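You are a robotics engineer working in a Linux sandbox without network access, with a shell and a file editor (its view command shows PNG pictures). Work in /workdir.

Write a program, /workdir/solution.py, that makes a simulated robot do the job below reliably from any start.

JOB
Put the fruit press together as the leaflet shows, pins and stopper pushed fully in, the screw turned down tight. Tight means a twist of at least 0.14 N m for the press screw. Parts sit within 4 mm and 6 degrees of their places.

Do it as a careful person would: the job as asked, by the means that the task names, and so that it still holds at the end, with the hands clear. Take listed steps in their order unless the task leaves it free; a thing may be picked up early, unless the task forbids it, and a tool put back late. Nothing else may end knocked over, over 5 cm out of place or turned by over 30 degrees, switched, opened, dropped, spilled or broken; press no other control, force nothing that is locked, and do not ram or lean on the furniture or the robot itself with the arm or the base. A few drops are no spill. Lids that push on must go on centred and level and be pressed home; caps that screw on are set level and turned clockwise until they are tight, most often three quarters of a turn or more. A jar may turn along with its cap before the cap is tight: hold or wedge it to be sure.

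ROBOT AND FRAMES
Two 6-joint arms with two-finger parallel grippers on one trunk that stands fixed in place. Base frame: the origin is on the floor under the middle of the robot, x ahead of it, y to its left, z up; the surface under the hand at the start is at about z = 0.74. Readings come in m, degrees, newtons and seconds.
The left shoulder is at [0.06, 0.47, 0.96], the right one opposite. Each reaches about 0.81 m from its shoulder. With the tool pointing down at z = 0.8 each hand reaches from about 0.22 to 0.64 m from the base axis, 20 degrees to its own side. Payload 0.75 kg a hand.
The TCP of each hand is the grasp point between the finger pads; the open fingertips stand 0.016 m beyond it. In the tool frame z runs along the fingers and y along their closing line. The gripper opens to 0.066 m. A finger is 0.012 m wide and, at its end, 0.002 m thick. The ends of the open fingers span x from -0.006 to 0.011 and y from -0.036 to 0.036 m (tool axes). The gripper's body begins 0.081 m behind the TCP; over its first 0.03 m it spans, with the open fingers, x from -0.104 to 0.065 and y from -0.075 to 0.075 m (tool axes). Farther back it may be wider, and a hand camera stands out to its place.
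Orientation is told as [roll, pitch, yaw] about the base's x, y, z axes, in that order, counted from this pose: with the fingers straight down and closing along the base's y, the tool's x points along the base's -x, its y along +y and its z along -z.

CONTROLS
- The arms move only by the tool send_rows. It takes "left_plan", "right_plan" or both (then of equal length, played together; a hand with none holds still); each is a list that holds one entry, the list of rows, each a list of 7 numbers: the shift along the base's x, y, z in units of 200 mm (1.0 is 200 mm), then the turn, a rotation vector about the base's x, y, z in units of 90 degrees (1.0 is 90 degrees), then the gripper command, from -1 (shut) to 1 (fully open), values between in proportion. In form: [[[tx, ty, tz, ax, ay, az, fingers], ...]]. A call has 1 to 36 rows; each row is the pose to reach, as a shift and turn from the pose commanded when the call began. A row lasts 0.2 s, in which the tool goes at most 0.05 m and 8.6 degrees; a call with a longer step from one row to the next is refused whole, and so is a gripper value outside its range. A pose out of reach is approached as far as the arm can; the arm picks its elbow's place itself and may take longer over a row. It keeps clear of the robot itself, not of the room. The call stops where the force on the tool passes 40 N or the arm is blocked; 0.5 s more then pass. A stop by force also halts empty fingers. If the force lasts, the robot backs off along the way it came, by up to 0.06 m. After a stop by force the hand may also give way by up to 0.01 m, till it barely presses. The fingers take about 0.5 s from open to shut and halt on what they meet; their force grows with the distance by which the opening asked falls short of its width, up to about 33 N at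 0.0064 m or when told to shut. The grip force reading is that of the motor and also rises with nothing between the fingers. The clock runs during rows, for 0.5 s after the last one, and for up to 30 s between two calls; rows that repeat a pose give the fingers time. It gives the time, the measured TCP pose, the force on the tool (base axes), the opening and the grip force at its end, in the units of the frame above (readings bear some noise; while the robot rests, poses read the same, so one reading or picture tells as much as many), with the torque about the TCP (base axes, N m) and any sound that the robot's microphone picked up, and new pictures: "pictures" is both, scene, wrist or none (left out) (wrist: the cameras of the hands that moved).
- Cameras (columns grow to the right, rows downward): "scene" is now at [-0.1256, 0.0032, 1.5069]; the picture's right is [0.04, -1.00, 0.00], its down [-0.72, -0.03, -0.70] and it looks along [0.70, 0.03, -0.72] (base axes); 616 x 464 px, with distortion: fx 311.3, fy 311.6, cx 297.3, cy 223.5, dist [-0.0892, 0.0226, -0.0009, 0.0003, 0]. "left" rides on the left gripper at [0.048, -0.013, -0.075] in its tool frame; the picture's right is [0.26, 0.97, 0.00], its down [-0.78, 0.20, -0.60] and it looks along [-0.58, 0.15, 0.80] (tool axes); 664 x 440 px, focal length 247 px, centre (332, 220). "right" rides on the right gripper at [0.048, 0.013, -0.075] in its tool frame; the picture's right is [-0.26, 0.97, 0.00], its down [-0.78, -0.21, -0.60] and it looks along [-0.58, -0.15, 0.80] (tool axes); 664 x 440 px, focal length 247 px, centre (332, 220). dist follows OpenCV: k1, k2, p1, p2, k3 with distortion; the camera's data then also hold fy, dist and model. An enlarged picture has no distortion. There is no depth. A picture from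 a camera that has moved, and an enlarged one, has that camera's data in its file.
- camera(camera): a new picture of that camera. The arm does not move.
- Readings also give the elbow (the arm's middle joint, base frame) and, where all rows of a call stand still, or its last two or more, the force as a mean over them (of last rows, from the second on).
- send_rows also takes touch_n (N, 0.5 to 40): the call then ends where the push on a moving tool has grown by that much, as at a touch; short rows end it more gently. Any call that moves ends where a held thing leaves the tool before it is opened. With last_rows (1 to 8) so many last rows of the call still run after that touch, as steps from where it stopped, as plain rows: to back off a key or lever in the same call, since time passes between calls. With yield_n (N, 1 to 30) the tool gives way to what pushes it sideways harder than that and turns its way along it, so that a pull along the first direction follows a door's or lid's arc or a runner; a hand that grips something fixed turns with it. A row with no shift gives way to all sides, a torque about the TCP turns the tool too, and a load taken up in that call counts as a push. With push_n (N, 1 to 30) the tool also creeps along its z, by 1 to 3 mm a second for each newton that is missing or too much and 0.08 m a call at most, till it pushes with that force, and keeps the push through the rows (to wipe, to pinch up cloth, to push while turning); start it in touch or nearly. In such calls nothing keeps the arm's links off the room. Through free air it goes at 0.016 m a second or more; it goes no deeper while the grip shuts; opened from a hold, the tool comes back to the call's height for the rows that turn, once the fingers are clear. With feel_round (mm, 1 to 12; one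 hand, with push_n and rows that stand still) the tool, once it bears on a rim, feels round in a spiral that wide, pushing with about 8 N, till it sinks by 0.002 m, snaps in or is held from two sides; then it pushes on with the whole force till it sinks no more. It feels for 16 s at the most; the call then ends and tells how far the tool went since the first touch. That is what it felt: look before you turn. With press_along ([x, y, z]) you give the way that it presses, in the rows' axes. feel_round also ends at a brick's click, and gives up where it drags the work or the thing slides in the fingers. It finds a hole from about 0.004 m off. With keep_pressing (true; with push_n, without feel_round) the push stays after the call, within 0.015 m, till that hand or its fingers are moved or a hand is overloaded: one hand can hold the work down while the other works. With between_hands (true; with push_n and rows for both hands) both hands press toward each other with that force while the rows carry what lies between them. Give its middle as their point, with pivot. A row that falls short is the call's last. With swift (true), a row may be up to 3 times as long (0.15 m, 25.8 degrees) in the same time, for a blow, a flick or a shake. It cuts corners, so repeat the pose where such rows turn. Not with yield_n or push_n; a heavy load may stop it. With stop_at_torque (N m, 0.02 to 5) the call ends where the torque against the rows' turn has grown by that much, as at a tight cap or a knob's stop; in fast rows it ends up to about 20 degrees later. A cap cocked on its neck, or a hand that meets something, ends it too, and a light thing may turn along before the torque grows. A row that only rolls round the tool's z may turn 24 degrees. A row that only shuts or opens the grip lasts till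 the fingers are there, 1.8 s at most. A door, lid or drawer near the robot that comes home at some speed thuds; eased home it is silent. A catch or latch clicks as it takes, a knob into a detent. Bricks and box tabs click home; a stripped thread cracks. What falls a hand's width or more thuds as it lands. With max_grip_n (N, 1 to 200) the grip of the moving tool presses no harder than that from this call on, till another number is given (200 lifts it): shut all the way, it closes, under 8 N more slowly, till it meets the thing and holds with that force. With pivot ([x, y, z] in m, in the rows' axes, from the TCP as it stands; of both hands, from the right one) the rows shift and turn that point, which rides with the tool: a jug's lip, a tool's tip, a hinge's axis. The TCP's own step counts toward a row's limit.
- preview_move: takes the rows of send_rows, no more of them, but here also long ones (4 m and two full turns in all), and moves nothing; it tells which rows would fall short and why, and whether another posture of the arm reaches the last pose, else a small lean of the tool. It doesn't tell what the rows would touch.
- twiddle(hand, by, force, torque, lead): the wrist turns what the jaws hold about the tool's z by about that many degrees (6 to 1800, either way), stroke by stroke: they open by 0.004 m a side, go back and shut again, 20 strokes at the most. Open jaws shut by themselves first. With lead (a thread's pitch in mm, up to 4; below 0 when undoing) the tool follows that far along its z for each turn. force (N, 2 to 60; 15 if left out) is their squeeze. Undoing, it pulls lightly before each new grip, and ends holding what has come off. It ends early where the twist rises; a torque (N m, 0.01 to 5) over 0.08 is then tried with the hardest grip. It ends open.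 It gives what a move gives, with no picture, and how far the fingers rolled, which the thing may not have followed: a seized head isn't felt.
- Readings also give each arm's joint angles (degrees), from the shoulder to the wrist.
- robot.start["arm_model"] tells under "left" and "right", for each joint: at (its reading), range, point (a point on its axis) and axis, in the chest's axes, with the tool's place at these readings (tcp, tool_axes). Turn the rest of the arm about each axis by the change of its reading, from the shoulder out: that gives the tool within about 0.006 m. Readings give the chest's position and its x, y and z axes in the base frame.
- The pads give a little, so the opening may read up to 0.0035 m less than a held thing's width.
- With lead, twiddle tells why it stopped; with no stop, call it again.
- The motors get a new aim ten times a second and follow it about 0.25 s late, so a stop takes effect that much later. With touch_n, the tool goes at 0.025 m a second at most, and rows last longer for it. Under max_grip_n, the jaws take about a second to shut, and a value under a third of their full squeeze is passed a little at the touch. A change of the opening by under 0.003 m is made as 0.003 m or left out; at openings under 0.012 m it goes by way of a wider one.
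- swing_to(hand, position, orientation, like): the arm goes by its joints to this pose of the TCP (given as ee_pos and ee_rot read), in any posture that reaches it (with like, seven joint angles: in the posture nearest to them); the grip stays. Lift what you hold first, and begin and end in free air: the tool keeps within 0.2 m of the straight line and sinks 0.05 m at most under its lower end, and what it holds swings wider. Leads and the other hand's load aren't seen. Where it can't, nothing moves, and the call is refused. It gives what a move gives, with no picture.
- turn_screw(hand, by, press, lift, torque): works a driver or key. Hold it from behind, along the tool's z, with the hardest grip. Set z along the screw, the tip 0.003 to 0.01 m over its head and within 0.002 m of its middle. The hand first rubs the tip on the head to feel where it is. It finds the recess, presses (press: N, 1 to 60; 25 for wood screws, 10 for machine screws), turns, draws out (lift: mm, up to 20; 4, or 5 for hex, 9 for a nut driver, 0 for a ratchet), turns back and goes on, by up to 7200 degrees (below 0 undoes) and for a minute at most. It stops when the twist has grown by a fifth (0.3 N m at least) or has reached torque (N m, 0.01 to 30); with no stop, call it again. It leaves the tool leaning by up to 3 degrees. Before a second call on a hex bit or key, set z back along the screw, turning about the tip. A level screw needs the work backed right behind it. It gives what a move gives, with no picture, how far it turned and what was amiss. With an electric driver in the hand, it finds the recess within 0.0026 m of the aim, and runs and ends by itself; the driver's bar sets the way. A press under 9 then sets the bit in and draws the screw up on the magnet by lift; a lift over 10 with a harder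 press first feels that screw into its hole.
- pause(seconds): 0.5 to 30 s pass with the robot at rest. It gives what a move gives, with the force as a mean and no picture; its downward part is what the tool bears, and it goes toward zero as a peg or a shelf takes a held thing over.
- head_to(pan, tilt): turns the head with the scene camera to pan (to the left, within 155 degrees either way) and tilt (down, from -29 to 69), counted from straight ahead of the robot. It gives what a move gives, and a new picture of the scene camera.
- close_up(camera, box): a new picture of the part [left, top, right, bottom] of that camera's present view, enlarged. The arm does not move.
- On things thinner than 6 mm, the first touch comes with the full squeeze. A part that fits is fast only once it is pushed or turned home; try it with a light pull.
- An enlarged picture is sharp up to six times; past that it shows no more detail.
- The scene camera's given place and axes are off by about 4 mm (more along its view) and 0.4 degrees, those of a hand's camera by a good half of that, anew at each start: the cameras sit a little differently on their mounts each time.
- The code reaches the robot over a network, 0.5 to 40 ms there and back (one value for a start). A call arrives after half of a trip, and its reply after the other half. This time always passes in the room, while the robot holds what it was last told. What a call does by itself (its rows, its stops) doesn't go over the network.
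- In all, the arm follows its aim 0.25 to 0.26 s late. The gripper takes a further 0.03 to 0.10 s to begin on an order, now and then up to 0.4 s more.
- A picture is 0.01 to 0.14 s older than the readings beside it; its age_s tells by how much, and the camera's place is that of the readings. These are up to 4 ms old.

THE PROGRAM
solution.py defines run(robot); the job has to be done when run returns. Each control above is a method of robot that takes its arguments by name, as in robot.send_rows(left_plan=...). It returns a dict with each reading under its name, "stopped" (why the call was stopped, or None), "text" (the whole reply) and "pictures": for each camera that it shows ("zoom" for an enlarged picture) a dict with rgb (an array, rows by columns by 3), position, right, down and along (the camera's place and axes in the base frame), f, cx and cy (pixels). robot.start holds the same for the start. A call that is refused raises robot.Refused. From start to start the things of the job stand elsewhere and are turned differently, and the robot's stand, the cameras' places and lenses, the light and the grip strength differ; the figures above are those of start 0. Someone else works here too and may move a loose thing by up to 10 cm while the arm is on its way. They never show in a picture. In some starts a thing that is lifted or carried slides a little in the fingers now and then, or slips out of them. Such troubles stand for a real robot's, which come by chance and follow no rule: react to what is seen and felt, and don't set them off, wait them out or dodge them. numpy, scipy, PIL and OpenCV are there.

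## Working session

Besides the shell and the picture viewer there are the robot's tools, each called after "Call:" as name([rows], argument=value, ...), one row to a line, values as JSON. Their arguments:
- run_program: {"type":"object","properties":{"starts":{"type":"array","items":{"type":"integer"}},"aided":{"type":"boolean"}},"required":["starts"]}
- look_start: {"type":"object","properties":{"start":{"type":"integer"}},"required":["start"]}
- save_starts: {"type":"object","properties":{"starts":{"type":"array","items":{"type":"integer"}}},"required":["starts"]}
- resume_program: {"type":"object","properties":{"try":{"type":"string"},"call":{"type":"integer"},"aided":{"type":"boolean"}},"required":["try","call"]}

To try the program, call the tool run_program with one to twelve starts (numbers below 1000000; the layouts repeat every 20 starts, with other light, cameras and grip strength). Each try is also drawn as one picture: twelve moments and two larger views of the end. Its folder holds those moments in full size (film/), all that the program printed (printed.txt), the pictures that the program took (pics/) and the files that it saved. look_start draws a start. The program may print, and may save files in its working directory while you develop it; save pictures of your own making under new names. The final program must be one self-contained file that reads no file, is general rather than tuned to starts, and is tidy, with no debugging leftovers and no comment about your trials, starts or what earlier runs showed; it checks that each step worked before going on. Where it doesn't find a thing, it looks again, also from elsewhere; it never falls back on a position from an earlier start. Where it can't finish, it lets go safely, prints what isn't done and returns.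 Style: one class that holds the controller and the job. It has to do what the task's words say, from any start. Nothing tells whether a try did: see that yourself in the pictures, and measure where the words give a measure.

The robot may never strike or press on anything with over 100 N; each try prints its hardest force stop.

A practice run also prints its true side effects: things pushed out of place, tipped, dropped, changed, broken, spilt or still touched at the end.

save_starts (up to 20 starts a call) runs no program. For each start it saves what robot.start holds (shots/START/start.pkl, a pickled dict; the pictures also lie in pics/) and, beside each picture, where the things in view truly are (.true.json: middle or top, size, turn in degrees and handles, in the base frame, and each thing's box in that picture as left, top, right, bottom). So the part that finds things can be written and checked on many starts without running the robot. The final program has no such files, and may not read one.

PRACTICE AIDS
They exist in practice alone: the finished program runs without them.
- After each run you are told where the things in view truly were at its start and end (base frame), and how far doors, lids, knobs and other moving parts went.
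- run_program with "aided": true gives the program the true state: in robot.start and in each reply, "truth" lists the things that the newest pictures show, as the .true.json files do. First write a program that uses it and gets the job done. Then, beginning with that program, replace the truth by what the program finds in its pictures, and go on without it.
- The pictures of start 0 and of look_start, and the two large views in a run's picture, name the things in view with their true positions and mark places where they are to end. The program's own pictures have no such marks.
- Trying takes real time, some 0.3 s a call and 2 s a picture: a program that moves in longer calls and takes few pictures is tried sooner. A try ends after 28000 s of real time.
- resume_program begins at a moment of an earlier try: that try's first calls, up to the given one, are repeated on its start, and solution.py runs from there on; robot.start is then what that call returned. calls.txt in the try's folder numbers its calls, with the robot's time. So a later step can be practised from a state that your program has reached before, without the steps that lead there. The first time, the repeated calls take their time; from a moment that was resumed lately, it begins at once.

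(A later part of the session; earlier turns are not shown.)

```bash
cd /workdir && cat src/a_geometry.py
```

```text
"""Put the fruit press together with two soft arms.

Every thing is known by its shape. Its place, and the true place of each hand, is found by fitting
the edges of these shapes to the pictures. Poses are 4 x 4 matrices in the base frame, in metres.
"""
from itertools import product
from types import SimpleNamespace as Record

import cv2
import numpy as np
from scipy.optimize import linear_sum_assignment
from scipy.spatial.transform import Rotation

MM = 0.001
TABLE = 0.74
UP = np.array([0.0, 0.0, 1.0])
STILL = np.zeros(3)


# ---------------------------------------------------------------- poses

def turn(axis, degrees):
    """The rotation matrix about the axis 'x', 'y' or 'z'."""
    c, s = np.cos(np.radians(degrees)), np.sin(np.radians(degrees))
    return np.array({'x': [[1, 0, 0], [0, c, -s], [0, s, c]],
                     'y': [[c, 0, s], [0, 1, 0], [-s, 0, c]],
                     'z': [[c, -s, 0], [s, c, 0], [0, 0, 1]]}[axis])


def pose_of(position, axes):
    pose = np.eye(4)
    pose[:3, :3], pose[:3, 3] = axes, position
    return pose


def at(x=0, y=0, z=0, yaw=0, pitch=0, roll=0):
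    """A pose given in millimetres and degrees."""
    return pose_of(np.array([x, y, z]) * MM, turn('z', yaw) @ turn('y', pitch) @ turn('x', roll))


def inverse(pose):
    return pose_of(-pose[:3, 3] @ pose[:3, :3], pose[:3, :3].T)


def carry(pose, points):
    """Points of a body in the frame in which its pose (or each of a stack of poses) is given."""
    return points @ np.swapaxes(pose[..., :3, :3], -1, -2) + pose[..., None, :3, 3]


def shifted(pose, shift):
    return pose_of(pose[:3, 3] + shift, pose[:3, :3])


def twisted(pose, twist):
    """The pose shifted by twist[:3] and turned about its own origin by twist[3:], in base axes."""
    return pose_of(pose[:3, 3] + twist[:3], Rotation.from_rotvec(twist[3:]).as_matrix() @ pose[:3, :3])


def twist_between(start, end):
    rotation = Rotation.from_matrix(end[:3, :3] @ start[:3, :3].T).as_rotvec()
    return np.r_[end[:3, 3] - start[:3, 3], rotation]


def gap(start, end):
    """How far two poses are apart, in millimetres and degrees."""
    twist = twist_between(start, end)
    return np.linalg.norm(twist[:3]) / MM, np.degrees(np.linalg.norm(twist[3:]))


def spread(shift, angle, axes=np.eye(3)):
    """The twists by which a pose is uncertain, as columns; given in millimetres and degrees."""
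    sizes = np.r_[np.broadcast_to(shift, 3) * MM, np.radians(np.broadcast_to(angle, 3))]
    return (np.kron(np.eye(2), axes) * sizes)[:, sizes > 0]


def unit(vector):
    return np.asarray(vector) / np.linalg.norm(vector)


def bearing(vector):
    return np.degrees(np.arctan2(vector[1], vector[0]))


def wrapped(degrees, period=360):
    return (degrees + period / 2) % period - period / 2


# ---------------------------------------------------------------- arms

SIDE = {'left': 1, 'right': -1}
OTHER = {'left': 'right', 'right': 'left'}
SHOULDER = {hand: np.array([0.06, 0.47 * side, 0.96]) for hand, side in SIDE.items()}
JOINT_SIGNS = {hand: np.array([-side, 1, 1, -side, 1, -side]) for hand, side in SIDE.items()}
UPPER_ARM, FOREARM, WRIST = np.array([0.0595, 0, 0.3]), 0.3, 0.1997
FINGERS_DOWN = np.diag([-1.0, 1.0, -1.0])
STIFFNESS = np.array([160, 170, 300, 42, 70, 14])
JOINT_RANGE = np.array([(-170, -100, 16, -171, 4, -172), (170, 67, 170, 171, 122, 172)])
OPEN = 0.066


def tool_axes(heading, tilt, roll=0):
    """The tool, tilted from straight down toward a heading; at a roll of zero its camera is underneath."""
    return turn('z', heading) @ turn('y', -tilt) @ FINGERS_DOWN @ turn('z', roll)


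def links(hand, joints):
    """The frames of the six links and of the tool, for joint angles in degrees."""
    upper = turn('z', joints[0]) @ turn('y', joints[1])
    fore = upper @ turn('y', joints[2] - 90)
    rolled = fore @ turn('x', joints[3])
    bent = rolled @ turn('y', joints[4])
    tool = bent @ turn('x', joints[5]) @ turn('y', 90)
    elbow = SHOULDER[hand] + upper @ UPPER_ARM
    wrist = elbow + FOREARM * fore[:, 0]
    return Record(tool=pose_of(wrist + WRIST * tool[:, 2], tool), upper=pose_of(SHOULDER[hand], upper),
                  fore=pose_of(elbow, fore), pivots=np.array([SHOULDER[hand]] * 2 + [elbow] + [wrist] * 3),
                  axes=np.array([UP, upper[:, 1], upper[:, 1], fore[:, 0], rolled[:, 1], tool[:, 2]]))


def jacobian(arm, point=None):
    """The twist of the tool, or of a point that rides on it, for a turn of one degree in each joint."""
    point = arm.tool[:3, 3] if point is None else point
    return np.radians(np.c_[np.cross(arm.axes, point - arm.pivots), arm.axes].T)


def solve_arm(hand, pose):
    """The joint angles for a pose of the tool, the wrist always bent the same way; None if it is out of reach."""
    wrist = pose[:3, 3] - WRIST * pose[:3, 2] - SHOULDER[hand]
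    upper, span = np.linalg.norm(UPPER_ARM), np.linalg.norm(wrist)
    if not 0.2 < span < upper + FOREARM - 0.001:
        return None
    crook = np.degrees(np.arctan2(UPPER_ARM[0], UPPER_ARM[2]))
    rise = np.arcsin(wrist[2] / span) + np.arccos((span ** 2 + upper ** 2 - FOREARM ** 2) / (2 * upper * span))
    bend = np.arccos((span ** 2 - upper ** 2 - FOREARM ** 2) / (2 * upper * FOREARM))
    waist, shoulder, elbow = bearing(wrist), 90 - crook - np.degrees(rise), np.degrees(bend) + crook
    rest = (turn('z', waist) @ turn('y', shoulder + elbow - 90)).T @ pose[:3, :3] @ turn('y', -90)
    roll, pitch, spin = np.degrees([np.arctan2(rest[1, 0], -rest[2, 0]), np.arccos(np.clip(rest[0, 0], -1, 1)),
                                    np.arctan2(rest[0, 1], rest[0, 2])])
    joints = np.array([waist, shoulder, elbow, roll, pitch, spin])
    return joints if (np.clip(joints, *JOINT_RANGE) == joints).all() else None


def joint_give(arm, force, point):
    """By how many degrees each joint gives way to a force at a point."""
    return np.degrees(np.cross(arm.axes, point - arm.pivots) @ force / STIFFNESS)


def joint_play(arm, weight=0.0):
    """By how many degrees each joint sags under the arm and its load, and by how many friction holds it back."""
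    tool = arm.tool[:3, :3] * 0.1
    levers = np.array([arm.pivots[2] - arm.pivots[1], arm.pivots[3] - arm.pivots[2], tool[:, 2], tool[:, 0]])
    softness = np.array([[0, 0, 0, 0], [3.57, 2.41, 1.9, -0.6], [0, 1.1, 1.2, -0.4],
                         [0, 0, 4.3, -1.2], [0, 0, 1.9, -1.3], [0, 0, 0, -1.3]])
    sag = (arm.axes * (softness @ np.cross(levers, -UP))).sum(axis=1) + joint_give(arm, -weight * UP, arm.tool[:3, 3])
    return sag, np.array([0.16, 0.53 + 0.5 * abs(sag[1]), 0.43, 0.18, 0.24, 0.16])


# ---------------------------------------------------------------- shapes, in millimetres

def lines(corners, closed=False):
    """Straight edges from corner to corner."""
    corners = np.array(corners, float) * MM
    features = []
    for a, b in zip(corners, np.roll(corners, -1, axis=0)[:None if closed else -1]):
        count = int(np.clip(np.linalg.norm(b - a) / 0.005, 3, 16))
        share = 0.05 + 0.9 * (np.arange(count)[:, None] + 0.5) / count
        features.append(('edge', np.eye(4), (a + share * (b - a), np.tile((b - a) / count, (count, 1)))))
    return features


def ring(radius, z, half_angle=180):
    """A round edge about the z axis, or the part of it that lies about the x axis."""
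    count = int(np.clip(radius * half_angle / 130, 16 if half_angle == 180 else 7, 80))
    step = np.radians(2 * half_angle / count)
    angle = (np.arange(count) + 0.5 - count / 2) * step
    radial = radius * MM * np.c_[np.cos(angle), np.sin(angle), 0 * angle]
    return [('edge', np.eye(4), (radial + z * MM * UP, step * np.cross(UP, radial)))]


def frame(half_x, half_y, z):
    return lines([(-half_x, -half_y, z), (half_x, -half_y, z), (half_x, half_y, z), (-half_x, half_y, z)], True)


def barrel(radius, low, high):
    """The outline of a round body about the z axis."""
    return [('barrel', np.eye(4), np.array([radius, low, high]) * MM)]


def tube(radius, low, high, bore=-1000):
    """Round matter about the z axis."""
    return [('solid', at(z=(low + high) / 2), np.r_[np.array([radius, radius, (high - low) / 2, bore]) * MM, 1])]


def block(x, y, z):
    """Matter that fills three ranges."""
    ranges = np.array([x, y, z], float)
    return [('solid', at(*ranges.mean(axis=1)), np.r_[np.ptp(ranges, axis=1) / 2 * MM, -1, 0])]


def box(half_x, half_y, low, high):
    posts = [lines([(x, y, low), (x, y, high)])[0] for x in (-half_x, half_x) for y in (-half_y, half_y)]
    return block((-half_x, half_x), (-half_y, half_y), (low, high)) + frame(half_x, half_y, high) + posts


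def rod(radius, low, high):
    return tube(radius, low, high) + barrel(radius, low, high)


def placed(pose, features):
    return [(kind, pose @ own, data) for kind, own, data in features]


def shape(colour, features):
    """Gather features into arrays: edges, outlines, solids, points on the solids and points within them."""
    edges = [(carry(pose, data[0]), data[1] @ pose[:3, :3].T) for kind, pose, data in features if kind == 'edge']
    solids = [(pose, data) for kind, pose, data in features if kind == 'solid']
    skin, core = [], []
    for pose, (x, y, z, bore, is_round) in solids:
        ticks = [np.linspace(-half, half, int(half / 0.007) + 2) for half in (x, y, z)]
        if is_round:
            angle = np.linspace(0, 2 * np.pi, int(x / 0.002) + 6, endpoint=False)
            skin.append(carry(pose, np.array([(x * np.cos(a), x * np.sin(a), h) for a in angle for h in ticks[2]])))
        else:
            grid = np.stack(np.meshgrid(*ticks), axis=-1).reshape(-1, 3)
            skin.append(carry(pose, grid[(abs(abs(grid) - (x, y, z)) < 1e-9).sum(axis=1) >= 2]))
        reach = (x + bore) / 2 / x if bore > 0 else 0.6
        star = np.array([(1, 0, 0.6), (-1, 0, 0.6), (0, 1, -0.6), (0, -1, -0.6)]) * (reach * x, reach * y, z)
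        core.append(carry(pose, star))
    return Record(colour=colour, barrels=[(pose, data) for kind, pose, data in features if kind == 'barrel'],
                  points=np.concatenate([edge[0] for edge in edges] + [np.zeros((0, 3))]),
                  steps=np.concatenate([edge[1] for edge in edges] + [np.zeros((0, 3))]),
                  frames=np.array([pose for pose, _ in solids]), sizes=np.array([size for _, size in solids]),
                  skin=np.concatenate(skin), core=np.concatenate(core))


PLATFORM, SLOT_FLOOR, SOCKET_TOP, SOCKET_FLOOR = 36.1, 24.1, 74, 24
STAVE_RADIUS, STAVE_SHOULDER, STAVE_TOP = 60.8, 87.8, 115
SPOUT = at(-152.9, 0, 32.2, pitch=90)
PIN_HOLES = [at(-12.5, y, 60.4, pitch=90) for y in (-98, 98)]
POCKETS = [at(x, y, 4) for x in (-30, 30) for y in (96, 32, -32, -96)]
PIN_SEATS = [at(-20.6, y, 21, pitch=90) for y in (42, 0, -42)]


def base_shape():
    parts = tube(126.7, 0, 44.1, 120.6) + ring(126.7, 44.1) + ring(120.6, 44.1) + tube(121, 0, 22)
    parts += tube(76.9, 22, PLATFORM, 68.5) + tube(53.2, 22, PLATFORM) + ring(76.9, PLATFORM)
    slot = lines([(x, y, PLATFORM) for x, y in ((65.4, -20.15), (53.25, -20.15), (53.25, 20.15), (65.4, 20.15))])
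    for k in range(8):
        parts += placed(at(yaw=22.5 + 45 * k), slot + ring(68.5, PLATFORM, 15))
    for y, hole in zip((-98, 98), PIN_HOLES):
        parts += placed(at(y=y), box(12.5, 14.9, 30, SOCKET_TOP) + frame(7.7, 10.8, SOCKET_TOP))
        parts += placed(hole, ring(4.6, 0))
    parts += placed(SPOUT, rod(10.4, 0, 24) + ring(10.4, 0) + ring(7.6, 0))
    foot = lines([(130, -11.6, 5.2), (146.1, -11.6, 5.2), (146.1, 11.6, 5.2), (130, 11.6, 5.2)])
    for k in range(4):
        parts += placed(at(yaw=45 + 90 * k), foot + block((126, 146), (-11.6, 11.6), (0, 5.2)))
    return shape('red', parts)


def stave_shape():
    """A stave stands on its origin; x is the way that its round face looks."""
    parts = []
    for radius, low, high in ((67.6, 0, STAVE_SHOULDER), (62.5, STAVE_SHOULDER, STAVE_TOP)):
        side = np.sqrt(radius ** 2 - 19.4 ** 2)
        outline = [(side, -19.4), (54, -19.4), (54, 19.4), (side, 19.4)]
        parts += block((54, side), (-19.4, 19.4), (low, high)) + block((side, radius - 0.7), (-10, 10), (low, high))
        for x, y in outline:
            parts += lines([(x, y, low), (x, y, high)])
        parts += ring(radius, high, 16)
        if low == 0:
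            parts += lines([(x, y, 0) for x, y in outline]) + ring(radius, 0, 16)
        else:
            parts += lines([(x, y, high) for x, y in outline])
    return shape('warm', placed(at(-STAVE_RADIUS), parts))


def hoop_shape(colour, outer, inner, height):
    rims = ring(outer, height) + ring(inner, height) + ring(outer, 0) + ring(inner, 0)
    return shape(colour, tube(outer, 0, height, inner) + barrel(outer, 0, height) + rims)


def yoke_shape():
    """The yoke stands on its origin, its legs on the x axis."""
    half = placed(at(98), box(9.7, 6.95, 0, 182)[:1] + frame(9.7, 6.95, 0))
    half += block((18, 80), (-6.95, 6.95), (200.6, 222.2))
    half += placed(at(87.5, 0, 201.4, pitch=45), block((-17, 17), (-6.95, 6.95), (-11, 11)))
    for y in (-6.95, 6.95):
        half += lines([(107.7, y, 0), (107.7, y, 202.1), (82.2, y, 222.2), (19, y, 222.2)])
        half += lines([(88.3, y, 0), (88.3, y, 180.7), (72.2, y, 200.6), (19, y, 200.6)])
    nut = rod(18, 198.7, 224.6) + ring(18, 198.7) + ring(18, 224.6) + ring(10, 224.6)
    return shape('red', half + placed(at(yaw=180), half) + nut)


def screw_shape():
    """The screw stands on its tip, its bar along the y axis."""
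    hub = rod(15, 86, 107) + ring(15, 86) + ring(15, 107) + ring(12, 110)
    arm = placed(at(z=98, roll=90), rod(5.9, 15, 50) + tube(8.3, 50, 63) + barrel(8.6, 54.5, 57.5))
    return shape('any', hub + rod(7.6, 0, 86) + arm + placed(at(yaw=180), arm))


def pin_shape(shank):
    """A pin or the stopper: its origin is the end of its head, z the way that it is pushed."""
    head = rod(9, 2, 23) + ring(7, 0) + ring(9, 2) + ring(9, 23)
    return shape('warm', head + rod(shank, 23, 47))


def cradle_shape():
    parts = box(27.2, 64.6, 0, 5.2)
    for y in (42, 0, -42):
        parts += block((-25, 12), (y - 5, y + 5), (5, 12))
    return shape('warm', parts)


def finger_shape(side):
    """A finger in the tool frame of a shut gripper."""
    def edge(*corners):
        return lines([(x, side * y, z) for x, y, z in corners])

    parts = edge((8, -0.1, 15.2), (-0.9, -0.1, 15.3), (-24.1, 6.3, -49.3))
    parts += edge((8.9, 2.8, 14.7), (16.1, 17.5, -20.5))
    for x, y, z in (((-3, 9), (0, 4), (8, 15.5)), ((-7, 11), (1, 8), (-3, 8)), ((-12, 14), (2, 14), (-17, -3)),
                    ((-18, 18), (3, 22), (-34, -17)), ((-25, 28), (5, 38), (-81, -34))):
        parts += block(x, sorted(side * value for value in y), z)
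    form = shape('any', parts)
    blade = [(x, side * y, 15.5 - back) for back in (0, 3, 6, 10, 14, 19, 25, 32, 40, 48, 56)
             for x in np.linspace(-1.5 - 0.36 * back, 9 + 0.2 * back, 3) for y in (0.05 * back, 2.8 + 0.42 * back)]
    form.skin = np.r_[np.array(blade) * MM, form.skin[form.skin[:, 2] < -0.04]]
    return form


def hand_shape(side):
    parts = block((-28, 28), (-75, 75), (-108, -81)) + block((-28, 28), (-32, 32), (-215, -108))
    parts += block((-104, -58), (-23, 23), (-128, -81)) + block((-58, -28), (-20, 20), (-135, -105))
    parts += block((43, 66), sorted((-3 * side, -27 * side)), (-97, -73))
    return shape('any', parts)


SHAPES = {
    'base': base_shape(),
    'rack': shape('warm', box(47.8, 127.9, 0, 15.6)),
    'leaflet': shape('any', block((125, 300), (-110, 300), (0, 280))),
    'stand': shape('warm', box(121.7, 19.9, 0, 45.8)),
    'block': shape('warm', box(21.8, 21.8, 0, 46.1) + ring(8.5, 46.1)),
    'cradle': cradle_shape(),
    'stave': stave_shape(),
    'wide hoop': hoop_shape('any', 72.3, 69.6, 26),
    'narrow hoop': hoop_shape('any', 67.9, 64.9, 16),
    'plunger': shape('warm', rod(52.1, 1, 14.1) + ring(52.1, 14.1) + ring(50.1, 16.1) + ring(52.1, 1)
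                     + rod(15, 14.1, 133) + ring(15, 133) + ring(13, 135)),
    'cap': shape('warm', rod(19.6, 0, 20) + ring(19.6, 20) + ring(19.6, 0)),
    'yoke': yoke_shape(),
    'screw': screw_shape(),
    'pin': pin_shape(3.85),
    'stopper': pin_shape(5.9),
    'upper arm': shape('any', block((-25, 70), (-30, 30), (0, 330))),
    'forearm': shape('any', block((-20, 320), (-32, 32), (-28, 28))),
}


def grasps(width, opening, place, headings, tilts, bother=0.0, reach=0, rolls=(0, 180)):
    """Poses of the tool on a part; the place lies so far beyond the tool's point, toward the fingertips."""
    return [Record(pose=pose_of(np.array(place) * MM, tool_axes(heading, tilt, roll)) @ at(-reach / 3, 0, -reach),
                   width=width * MM, opening=opening * MM, bother=bother + 0.3 * (roll == 180))
            for heading in headings for tilt in tilts for roll in rolls]


SLANTS = range(10, 71, 10)
GRASPS = {
    'stave': grasps(8.5, 26, (-2.5, 0, 108), (90, -90), SLANTS) + grasps(8.5, 26, (-2.5, 0, 112), (90, -90), SLANTS, 0.5)
    + grasps(38.8, 52, (-4, 0, 104), (0,), range(40, 81, 10), 0.2)
    + grasps(38.8, 52, (-4, 0, 107), (0,), range(40, 81, 10), 0.5, 5)
    + grasps(38.8, 52, (-2.5, 0, 108.5), (0,), range(40, 71, 10), 1, 12)
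    + grasps(38.8, 52, (-2.5, 0, 109), (0,), range(40, 71, 10), 1.5, 15),
    'wide hoop': grasps(2.7, 26, (71, 0, 22), (90, -90), SLANTS[:4], reach=10),
    'narrow hoop': grasps(3, 26, (66.4, 0, 12.5), (90, -90), SLANTS[:4], reach=10),
    'plunger': grasps(30, 56, (0, 0, 124), (0,), SLANTS),
    'cap': grasps(39.2, 60, (0, 0, 13), (0,), SLANTS, reach=7),
    'yoke': grasps(25.9, 52, (0, 0, 211.6), range(45, 136, 10), (90,), rolls=(90, -90)),
    'screw': grasps(30, 54, (0, 0, 97), (40, 55, 90, 125, 140), range(50, 91, 10)),
    'pin': grasps(18, 38, (0, 0, 11), (0,), range(150, 59, -10), reach=7)
    + grasps(18, 38, (0, 0, 11), (0,), range(150, 59, -10), 0.5, 11),
}
GRASPS['stopper'] = GRASPS['pin']
TURNS = {kind: range(0, 360, 15) for kind in GRASPS} | {'stave': (0,), 'yoke': (0, 180), 'screw': (0, 180)}
WEIGHTS = {'stave': 0.3, 'wide hoop': 1.2, 'narrow hoop': 0.7, 'plunger': 1.0, 'yoke': 2.6, 'screw': 1.2}


LOOSENESS = {'pin': (1.2, (3, 3, 0)), 'stopper': (1.2, (3, 3, 0)),
             'stave': ((0.8, 0.6, 0.5), (0.8, 3, 1)), 'yoke': ((0.8, 0.8, 0.7), (1, 0.3, 0.3)),
             'screw': ((1, 1, 1.5), (1, 1, 8)), 'plunger': ((1.3, 1.3, 0.5), (0.4, 0.4, 0))}
LYING = [at(z=9, yaw=yaw, pitch=90) for yaw in range(0, 360, 15)]
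STANCES = {'pin': LYING, 'stopper': LYING}


def seat(pose, depth, least, play, axis=-UP, lead=0, most=None, turns=None, snug=''):
    """A place for a part, and how it goes in along the axis, in millimetres.

    Depths count from the mouth, where the part begins to have so little play: that of the place, and the least and
    most for letting go. Before the mouth it may have to be led in over some way. The fingers may brush things of
    the snug kind.
    """
    most = min(depth, least + 12) if most is None else most
    return Record(pose=pose, axis=axis, depth=depth * MM, least=least * MM, most=most * MM, play=play * MM,
                  lead=lead * MM, turns=turns, snug=snug)


def kind_of(name):
    return name.rstrip(' 0123456789')


def distances(points, frames, sizes):
    """The distance of each point from each solid, below zero within it."""
    local = abs(np.einsum('nmi,mij->nmj', points[:, None] - frames[:, :3, 3], frames[:, :3, :3], optimize=True))
    over = local - sizes[:, :3]
    radius, is_round = np.hypot(local[..., 0], local[..., 1]), sizes[:, 4] > 0
    over[..., 0] = np.where(is_round, np.maximum(radius - sizes[:, 0], sizes[:, 3] - radius), over[..., 0])
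    over[..., 1] = np.where(is_round, -1, over[..., 1])
    return np.linalg.norm(np.maximum(over, 0), axis=2) + np.minimum(over.max(axis=2), 0)


def hidden(points, eye, frames, sizes):
    """Which points a solid hides from the eye."""
    rays = eye - points
    way = rays / np.linalg.norm(rays, axis=1)[:, None]
    centres = frames[:, :3, 3] - eye
    ray, solid = np.nonzero((centres ** 2).sum(axis=1) - (way @ centres.T) ** 2 < (sizes[:, :3] ** 2).sum(axis=1))
    start = np.einsum('ni,nij->nj', points[ray] - frames[solid, :3, 3], frames[solid, :3, :3])
    step = np.einsum('ni,nij->nj', rays[ray], frames[solid, :3, :3]) + 1e-12
    size = sizes[solid] - np.array([1, 1, 1, -1, 0]) * 0.3 * MM
    walls = np.array([(-size[:, :3] - start) / step, (size[:, :3] - start) / step])
    enter, leave = np.maximum(walls.min(axis=0).max(axis=1), 0), np.minimum(walls.max(axis=0).min(axis=1), 1)
    pace = (step[:, :2] ** 2).sum(axis=1)
    nearest = -(start[:, :2] * step[:, :2]).sum(axis=1) / pace
    miss = ((start[:, :2] + nearest[:, None] * step[:, :2]) ** 2).sum(axis=1)
    outer, inner = (np.sqrt(np.maximum(np.maximum(radius, 0) ** 2 - miss, 0) / pace) for radius in size[:, [0, 3]].T)
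    enter = np.where(size[:, 4] > 0, np.maximum(enter, nearest - outer), enter)
    leave = np.where(size[:, 4] > 0, np.minimum(leave, nearest + outer), leave)
    in_bore = (enter >= nearest - inner) & (leave <= nearest + inner)
    return np.isin(np.arange(len(points)), ray[(leave > enter) & ~in_bore])


# ---------------------------------------------------------------- pictures

def colour_masks(rgb):
    """Where a picture is red, and where it has the colour of wood or brass."""
    red, green, blue = np.log(cv2.blur(rgb, (3, 3)) + 6.0).transpose(2, 0, 1)
    return {'red': (red - green > 0.62) & (green - blue < 0.45), 'any': np.ones(red.shape, bool),
            'warm': (red - blue > 0.25) & (green - blue > 0.16) & (red - green < 0.3 + (green - blue))}


def edge_distances(rgb, gate):
    """For eight directions, the distance of each pixel from an edge of that direction within the gate."""
    smooth = cv2.GaussianBlur(16 * np.sqrt(rgb.astype(np.float32)), (0, 0), 1.0)
    across, down = (cv2.Sobel(smooth, -1, *order) for order in ((1, 0), (0, 1)))
    best = (across ** 2 + down ** 2).argmax(axis=2)[..., None]
    across, down = (np.take_along_axis(slope, best, 2)[..., 0] for slope in (across, down))
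    edges = cv2.Canny((4 * across).astype(np.int16), (4 * down).astype(np.int16), 45, 80, L2gradient=True)
    rows, columns = np.nonzero((edges > 0) & gate)
    direction = np.arctan2(down[rows, columns], across[rows, columns]) * 8 / np.pi
    maps = []
    for k in range(8):
        free = np.ones(edges.shape, np.uint8)
        chosen = abs(wrapped(direction - k, 8)) < 0.9
        free[rows[chosen], columns[chosen]] = 0
        maps.append(np.minimum(cv2.distanceTransform(free, cv2.DIST_L2, 3), 99))
    return np.array(maps)


def pixels(image, where):
    """The values of an image at the nearest pixels."""
    column, row = (np.clip(where[..., k] + 0.5, 0, image.shape[1 - k] - 1).astype(int) for k in (0, 1))
    return image[row, column]


def nearest_edges(image, gate, where, normals, radius):
    """How far along each normal the likeliest edge lies, and how strong it is."""
    offsets = np.arange(-radius - 1, radius + 1.01, 0.5)
    scan = where[:, None] + offsets[:, None] * normals[:, None]
    profile = 0
    for aside in (-1.5, 0, 1.5):
        line = (scan + aside * normals[:, None, ::-1] * (1, -1)).astype(np.float32)
        profile = profile + cv2.remap(image, line[..., 0], line[..., 1], cv2.INTER_LINEAR) / 3
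    slope = np.linalg.norm(profile[:, 2:] - profile[:, :-2], axis=2)
    before, middle, after = slope[:, :-2], slope[:, 1:-1], slope[:, 2:]
    peaks = (middle >= before) & (middle > after) & (middle > 2.5) & pixels(gate, scan[:, 2:-2])
    merit = peaks * np.sqrt(np.minimum(middle, 30)) * np.exp(-1.4 * (offsets[2:-2] / radius) ** 2)
    best = np.arange(len(where)), merit.argmax(axis=1)
    fine = 0.25 * (before - after)[best] / np.minimum((before - 2 * middle + after)[best], -1e-6)
    return offsets[2:-2][best[1]] + np.clip(fine, -0.3, 0.3), middle[best] * peaks[best]
```

```bash
cd /workdir && cat src/b_vision.py src/c_search.py src/e_survey.py
```

```text
class PressBuilder:
    """Sees the parts, moves the arms and builds the press."""

    def __init__(self, robot):
        self.robot = robot
        self.random = np.random.default_rng(1)
        self.pose, self.shape, self.parent = {}, {}, {}
        self.arms, self.done = {}, []
        for hand, side in SIDE.items():
            self.arms[hand] = Record(joints=None, read=None, width=OPEN, aim=None, grip=OPEN, holds=None, held_width=0.0,
                                     error=np.zeros(30), doubt=np.eye(30), trim=np.zeros(6), adrift=False)
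            along, right = unit([-0.5767, 0.1528 * side, 0.8025]), unit([0.256 * side, 0.9667, 0])
            down = unit(np.cross(along, right))
            mount = pose_of([0.0476, -0.0128 * side, -0.0746], np.array([np.cross(down, along), down, along]).T)
            self.add(hand, hand_shape(side), np.eye(4))
            self.add(hand + ' camera', None, mount, hand)
            self.add(hand + ' grip', None, np.eye(4), hand)
            for finger in (1, -1):
                self.add(f'{hand} finger {finger}', finger_shape(finger), np.eye(4), hand)
            for link in ('upper arm', 'forearm'):
                self.add(f'{hand} {link}', SHAPES[link], np.eye(4))
        self.note(robot.start)

    # ------------------------------------------------------------ the model of the room

    def add(self, name, form, pose, parent=None):
        self.pose[name], self.parent[name] = pose, parent
        if form is not None:
            self.shape[name] = form

    def family(self, name):
        """A body and all that rides on it."""
        riders = [self.family(child) for child, parent in self.parent.items() if parent == name]
        return sum(riders, [name])

    def put(self, name, pose):
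        change = pose @ inverse(self.pose[name])
        for member in self.family(name)[1:]:
            self.pose[member] = change @ self.pose[member]
        self.pose[name] = pose

    def things(self):
        """The bodies that are not part of the robot."""
        return [name for name in self.shape if name.split()[0] not in SIDE]

    def visible(self, name):
        """Those of a body's family that have a shape."""
        return [member for member in self.family(name) if member in self.shape]

    def solids(self, names):
        frames = [self.pose[name] @ self.shape[name].frames for name in names]
        sizes = [self.shape[name].sizes for name in names]
        return np.concatenate(frames + [np.zeros((0, 4, 4))]), np.concatenate(sizes + [np.zeros((0, 5))])

    def outline(self, name, eye):
        """Points on the edges of a body as seen from the eye, and the step along the edge at each."""
        form, pose = self.shape[name], self.pose[name]
        points, steps = [carry(pose, form.points)], [form.steps @ pose[:3, :3].T]
        for own, (radius, low, high) in form.barrels:
            axes = pose @ own
            x, y, _ = carry(inverse(axes), eye[None])[0]
            count = int(np.clip((high - low) / 0.004, 2, 12))
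            heights = low + (high - low) * (np.arange(count) + 0.5) / count
            for sign in (1, -1):
                angle = np.arctan2(y, x) + sign * np.arccos(min(1, radius / (np.hypot(x, y) + 1e-9)))
                points.append(carry(axes, np.outer(heights, UP) + radius * np.array([np.cos(angle), np.sin(angle), 0])))
                steps.append(np.tile(axes[:3, 2] * (high - low) / count, (count, 1)))
        return np.concatenate(points), np.concatenate(steps)

    # ------------------------------------------------------------ seeing

    def view_of(self, camera, picture):
        rgb = np.ascontiguousarray(picture['rgb'])
        view = Record(camera=camera, eye=camera + ' camera', f=picture['f'], rgb=rgb, maps={},
                      centre=np.array([picture['cx'], picture['cy']]), size=np.array(rgb.shape[1::-1]),
                      image=cv2.GaussianBlur(rgb.astype(np.float32), (0, 0), 0.7), colours=colour_masks(rgb))
        view.gates = {colour: cv2.dilate(mask.astype(np.uint8), np.ones((7, 7))) > 0
                      for colour, mask in view.colours.items()}
        return view

    def look(self, camera, points=None, margin=0.012):
        """A picture from a camera, enlarged to the given points as far as that stays sharp."""
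        if points is None:
            return self.view_of(camera, self.robot.camera(camera=camera)['pictures'][camera])
        lens = self.robot.start['pictures'][camera]
        size = np.array(lens['rgb'].shape[1::-1])
        local = carry(inverse(self.pose[camera + ' camera']), np.asarray(points))
        depth = np.maximum(local[:, 2:], 0.03)
        slopes = local[:, :2] / depth
        squares = (slopes ** 2).sum(axis=1)[:, None]
        bend = lens['dist'][:2] if lens.get('dist') is not None else (0, 0)
        where = lens['f'] * slopes * (1 + bend[0] * squares + bend[1] * squares ** 2) + (lens['cx'], lens['cy'])
        border = lens['f'] * margin / depth
        low, high = np.clip([(where - border).min(axis=0), (where + border).max(axis=0)], 0, size)
        half = size * np.clip(((high - low) / size).max(), 1 / 6, 0.99) / 2
        middle = np.clip((low + high) / 2, half, size - half)
        reply = self.robot.close_up(camera=camera, box=np.r_[middle - half, middle + half].tolist())
        return self.view_of(camera, reply['pictures']['zoom'])

    def project(self, view, points):
        """Where points lie in a view, and how far ahead of the camera."""
        eye = self.pose[view.eye]
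        local = (points - eye[:3, 3]) @ eye[:3, :3]
        return view.centre + view.f * local[..., :2] / np.maximum(local[..., 2:], 0.005), local[..., 2]

    def finger_mask(self, view):
        """The part of a hand camera's picture that its own fingers cover."""
        mask = np.zeros(view.size[::-1], np.uint8)
        blade = np.array([(8.5, -0.5, 16), (-1.5, -0.5, 16), (9.5, 3.5, 16), (-25, 6, -50), (22, 5, -43),
                          (21, 27, -43), (-25, 27, -50)])
        knuckle = np.array([(x, y, z) for x, z in ((21, -42), (27, -46), (30, -54), (-26, -52), (-26, -81))
                            for y in (5, 41)])
        for finger in (1, -1):
            for piece in (blade, knuckle):
                corners = carry(self.pose[f'{view.camera} finger {finger}'], piece * (1, finger, 1) * MM)
                hull = cv2.convexHull(self.project(view, corners)[0].astype(np.int32))
                cv2.fillConvexPoly(mask, hull, 1)
        return cv2.dilate(mask, np.ones((7, 7))) > 0

    def samples(self, view, names):
        """The points on the edges of these bodies that a view should show, and how they move in it."""
        eye = self.pose[view.eye]
        outlines = [self.outline(name, eye[:3, 3]) for name in names]
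        points, steps = (np.concatenate(column) for column in zip(*outlines))
        owner = np.repeat(np.arange(len(names)), [len(outline[0]) for outline in outlines])
        where, depth = self.project(view, points)
        along = self.project(view, points + steps)[0] - self.project(view, points - steps)[0]
        length = np.linalg.norm(along, axis=1) / 2
        keep = (depth > 0.015) & (length > 0.3) & ((where > 3) & (where < view.size - 4)).all(axis=1)
        if view.camera in SIDE and not names[0].startswith(view.camera):
            keep &= ~pixels(self.finger_mask(view), where)
        screens = [name for name in self.shape if name != 'leaflet' and not name.startswith(view.camera)]
        keep[keep] = ~hidden(points[keep], eye[:3, 3], *self.solids(screens))
        where, depth = where[keep], depth[keep]
        slopes = (where - view.centre) / view.f
        motion = (eye[:3, :2].T - slopes[..., None] * eye[:3, 2]) * (view.f / depth)[:, None, None]
        return Record(view=view, names=names, points=points[keep], owner=owner[keep], where=where, motion=motion,
                      normals=along[keep, ::-1] * (0.5, -0.5) / length[keep, None],
                      weights=np.minimum(length[keep] / 4, 1),
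                      colours=np.array([self.shape[name].colour for name in names])[owner[keep]])

    def sensitivity(self, seen, free):
        """How the samples move in their picture with each of the free twists."""
        columns = []
        for name, twists in free.items():
            family = self.family(name)
            sign = np.isin(seen.names, family)[seen.owner] - float(seen.view.eye in family)
            lever = (seen.points - self.pose[name][:3, 3])[:, None]
            moves = np.concatenate([seen.motion, np.cross(lever, seen.motion)], axis=2)
            columns.append(sign[:, None, None] * moves @ twists)
        return np.concatenate(columns, axis=2)

    def edge_gaps(self, view, colour, where, normals):
        """How far it is from these pixels to the next edge of like direction."""
        if colour not in view.maps:
            view.maps[colour] = edge_distances(view.rgb, view.gates[colour])
        direction = np.round(np.arctan2(normals[..., 1], normals[..., 0]) * 8 / np.pi).astype(int) % 8
        spot = np.clip(where + 0.5, 0, view.size - 1).astype(int)
        return view.maps[colour][direction, spot[..., 1], spot[..., 0]]

    def nudge(self, free, amounts):
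        for name, twists in free.items():
            self.put(name, twisted(self.pose[name], twists @ amounts[:twists.shape[1]]))
            amounts = amounts[twists.shape[1]:]

    def hunt(self, views, free, names):
        """The amounts of the free twists that bring most edges onto edges, searched at random from coarse to fine."""
        groups = []
        for view in views:
            seen = self.samples(view, names)
            moves = self.sensitivity(seen, free)
            useful = seen.weights * (abs(moves).max(axis=(1, 2)) > 0.05)
            chosen = self.random.random(len(useful)) < useful * 260 / max(useful.sum(), 260)
            for colour in set(seen.colours[chosen]):
                part = chosen & (seen.colours == colour)
                groups.append((view, colour, seen.where[part], seen.normals[part], moves[part].astype(np.float32)))
        size = sum(twists.shape[1] for twists in free.values())
        if not groups:
            return np.zeros(size)
        across = np.concatenate([np.einsum('ni,nik->nk', group[3], group[4]) for group in groups])
        metric = across.T @ across / len(across)
        blur = np.clip(np.sqrt(np.trace(metric)) / 3, 1.5, 9)
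        trials = self.random.normal(0, 1.3, (3000, size))
        trials[0] = 0
        for _ in range(6):
            score = -1.5 * (trials ** 2).sum(axis=1)
            for view, colour, where, normals, moves in groups:
                moved = where + (trials.astype(np.float32) @ moves.reshape(-1, size).T).reshape(len(trials), -1, 2)
                score += (1 / (1 + (self.edge_gaps(view, colour, moved, normals) / blur) ** 2)).sum(axis=1)
            best = trials[np.argsort(-score)[:40]]
            noise = np.linalg.cholesky(np.linalg.inv(2 * np.eye(size) + metric / (0.6 * blur) ** 2))
            trials = np.r_[best, np.repeat(best, 20, axis=0) + self.random.normal(size=(800, size)) @ noise.T]
            blur = max(0.6 * blur, 1.2)
        return best[0]

    def fit(self, views, free, names=None, hunt=True):
        """Move the free bodies, within their spreads, until the edges of the named ones lie on those in the views.

        Returns for each named body how many of its edge points were in view and what share of them was met.
        """
        names = names or self.things()
        amounts = np.zeros(sum(twists.shape[1] for twists in free.values()))
        if hunt:
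            amounts = self.hunt(views, free, names)
            self.nudge(free, amounts)
        for radius in (4, 3, 2, 2):
            rows, misses, weights, owners, shown = [], [], [], [], []
            for view in views:
                seen = self.samples(view, names)
                miss, strength = np.zeros((2, len(seen.where)))
                for colour in set(seen.colours):
                    part = seen.colours == colour
                    miss[part], strength[part] = nearest_edges(view.image, view.gates[colour], seen.where[part],
                                                               seen.normals[part], radius)
                rows.append(np.einsum('ni,nik->nk', seen.normals, self.sensitivity(seen, free)))
                misses.append(miss)
                weights.append(seen.weights * np.minimum(strength / 12, 1))
                owners.append(seen.owner)
                shown.append(seen.weights)
            rows, misses, weights, owners, shown = map(np.concatenate, (rows, misses, weights, owners, shown))
            step = np.zeros_like(amounts)
            for scale in np.geomspace(radius / 2, radius / 5, 6):
                trust = weights / (1 + ((misses - rows @ step) / scale) ** 2)
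                normal = rows.T @ (rows * trust[:, None]) + np.eye(len(step))
                step = np.linalg.solve(normal, rows.T @ (trust * misses) - amounts)
            self.nudge(free, step)
            amounts = amounts + step
        met = shown * (weights > 0) * (abs(misses - rows @ step) < 0.8)
        result = Record(amount={}, share={}, doubt={})
        for index, name in enumerate(names):
            result.amount[name] = shown[owners == index].sum()
            result.share[name] = met[owners == index].sum() / (result.amount[name] + 3)
        result.met, result.overall = met.sum(), met.sum() / (shown.sum() + 3)
        covariance = np.linalg.inv(normal)
        for name, twists in free.items():
            count = twists.shape[1]
            result.doubt[name] = twists @ covariance[:count, :count] @ twists.T
            covariance = covariance[count:, count:]
        return result

    def review(self, views, name, guesses):
        """Fit a part from each of these poses and keep the best. Returns the share of its edges that is met."""
        found = []
        for pose in guesses:
            self.put(name, pose)
            share = self.fit(views, {name: self.looseness(name)}, self.visible(name)).overall
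            found.append((share - 0.03 * bool(found), self.pose[name]))
            if share > 0.8:
                break
        share, pose = max(found, key=lambda match: match[0])
        self.put(name, pose)
        return share

    def search(self, name, view, middle, reach, stances, tries=6):
        """Look for a thing that stands in one of these stances somewhere within reach of the middle.

        Returns the best matches, each as its merit and its pose. The model is left as it was.
        """
        known, family = self.pose[name], self.family(name)
        step = np.clip(3 * np.linalg.norm(self.pose[view.eye][:3, 3] - [*middle[:2], TABLE]) / view.f, 0.002, 0.005)
        ticks = [np.arange(-half, half + 1e-6, step) for half in np.broadcast_to(reach, 2)]
        grid = np.stack(np.meshgrid(*ticks, [0]), axis=-1).reshape(-1, 3)
        leads = []
        for stance in stances:
            self.put(name, shifted(stance, [*middle[:2], TABLE]))
            shifts = grid[self.colour_share(view, family, grid, 6) > 0.6]
            colour = self.colour_share(view, family, shifts, 40)
            shifts, colour = shifts[colour > 0.55], colour[colour > 0.55]
            if len(shifts):
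                score = colour + 2 * self.edge_share(view, family, shifts)
                leads += [(score[k], shifted(self.pose[name], shifts[k])) for k in np.argsort(-score)[:300]]
        leads.sort(key=lambda lead: -lead[0])
        tried, found = [], []
        for _, pose in leads:
            if len(tried) < tries and all(gap(pose, other) > (12, 0) or gap(pose, other)[1] > 25 for other in tried):
                tried.append(pose)
                self.put(name, pose)
                result = self.fit([view], {name: spread((3, 3, 0), (0, 0, 6 * (len(stances) > 1)))}, family)
                merit = result.overall * self.colour_share(view, family, np.zeros((1, 3)), 40)[0]
                found.append((merit * min(1, sum(result.amount.values()) / 25), self.pose[name]))
        self.put(name, known)
        return sorted(found, key=lambda match: -match[0])

    def colour_share(self, view, names, shifts, count):
        """For each shift of these bodies, the share of their inner points that has the right colour in the view."""
        shares = []
        for colour in {self.shape[name].colour for name in names} - {'any'}:
            core = np.concatenate([carry(self.pose[name], self.shape[name].core) for name in names
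                                   if self.shape[name].colour == colour])
            core = core[np.unique(np.linspace(0, len(core) - 1, count).astype(int))]
            shares.append(pixels(view.colours[colour], self.project(view, core + shifts[:, None])[0]).mean(axis=1))
        return np.mean(shares, axis=0) if shares else np.ones(len(shifts))

    def edge_share(self, view, names, shifts):
        """For each shift of these bodies, about which share of their edges lies on edges of the view."""
        eye = self.pose[view.eye][:3, 3] - np.median(shifts, axis=0)
        shares = []
        for name in names:
            points, steps = self.outline(name, eye)
            chosen = self.random.permutation(np.flatnonzero(~hidden(points, eye, *self.solids(names))))
            chosen = chosen[:max(20, 90 // len(names))]
            where = self.project(view, points[chosen] + shifts[:, None])[0]
            along = self.project(view, points[chosen] + steps[chosen] + shifts[:, None])[0] - where
            gaps = self.edge_gaps(view, self.shape[name].colour, where, along[..., ::-1] * (1, -1))
            inside = ((where > 0) & (where < view.size)).all(axis=2)
            shares.append(inside / (1 + (gaps / 2.5) ** 2))
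        return np.concatenate(shares, axis=1).mean(axis=1)

    # ------------------------------------------------------------ finding things

    def bounds(self, *names):
        return np.concatenate([carry(self.pose[name], self.shape[name].skin) for name in names])

    def aim_head(self, pan, tilt):
        picture = self.note(self.robot.head_to(pan=pan, tilt=tilt))['pictures']['scene']
        left, _, right = np.linalg.svd(np.array([picture['right'], picture['down'], picture['along']]).T)
        self.add('scene camera', None, pose_of(picture['position'], left @ right))

    def survey(self):
        """Find all things on the table with the scene camera."""
        self.aim_head(2, 42)
        for name in ('base', 'rack', 'stand', 'block', 'cradle', 'plunger', 'cap', 'wide hoop', 'narrow hoop'):
            self.add(name, SHAPES[name], at())
        riders = [(f'stave {k}', 'stave', 'rack', pocket) for k, pocket in enumerate(POCKETS)]
        riders += [('yoke', 'yoke', 'stand', at(z=4)), ('screw', 'screw', 'block', at(z=4))]
        riders += [(name, name.split()[0], 'cradle', seat) for name, seat in zip(('pin 0', 'pin 1', 'stopper'), PIN_SEATS)]
        for name, kind, holder, seat in riders:
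            self.add(name, SHAPES[kind], seat, holder)
        bands = [np.array([0.52, y, TABLE]) for y in (-0.34, 0.03, 0.4)]
        corners = np.array([(x, y, z) for x, z in ((-0.27, 0), (0.2, 0.16)) for y in (-0.26, 0.26)])
        views = [self.look('scene', middle + corners) for middle in bands]
        facing = [at(yaw=yaw) for yaw in range(-40, 41, 10)]
        for name in [name for name in self.things() if self.parent[name] is None]:
            stances = facing if len(self.family(name)) > 1 or name == 'base' else [at()]
            matches = sum((self.search(name, view, middle, (0.22, 0.19), stances, 4)
                           for view, middle in zip(views, bands)), [])
            matches.sort(key=lambda match: -match[0])
            self.put(name, matches[0][1])
        roots = [name for name in self.things() if self.parent[name] is None]
        views = [self.look('scene', self.bounds(*self.family(name))) for name in roots]
        free = {name: spread((3, 3, 0), (0, 0, 2)) for name in roots}
        result = self.fit(views, {'scene camera': spread(4, 0.4), **free}, hunt=False)
        result = self.fit(views, {'scene camera': spread(4, 0.4), **free}, hunt=False)
        self.add('leaflet', SHAPES['leaflet'], self.pose['rack'])

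    def calibrate(self, hand):
        """Find how the hand's camera sits from its fingers, and the arm's error from views of the base."""
        camera, fingers = f'{hand} camera', [f'{hand} finger {finger}' for finger in (1, -1)]
        base = self.pose['base'][:3, 3]
        heading = bearing(base - SHOULDER[hand])
        for k, (swing, tilt, roll) in enumerate(((0, 45, 0), (35, 50, 0), (-30, 30, 180), (10, 60, 0))):
            axes = tool_axes(heading + SIDE[hand] * swing, tilt, roll)
            place = base + 0.3 * UP - (0.1, 0.1, 0.16, 0.1)[k] * unit([*(base - SHOULDER[hand])[:2], 0])
            self.travel(hand, pose_of(place, axes))
            if k < 3:
                self.set_fingers(hand, (OPEN, 0.036, OPEN)[k])
            view = self.look(hand)
            mount = spread((1.5, 1.5, 3) if k == 0 else (0.7, 0.7, 1.5), 0.1, self.pose[camera][:3, :3])
            if k < 3:
                r = self.fit([view], {camera: mount}, fingers)
            self.fit([view], {hand: self.hand_spread(hand)})
            result = self.fit([view], {hand: self.hand_spread(hand)})
            if result.overall > 0.55:
                self.learn(hand, result)
```

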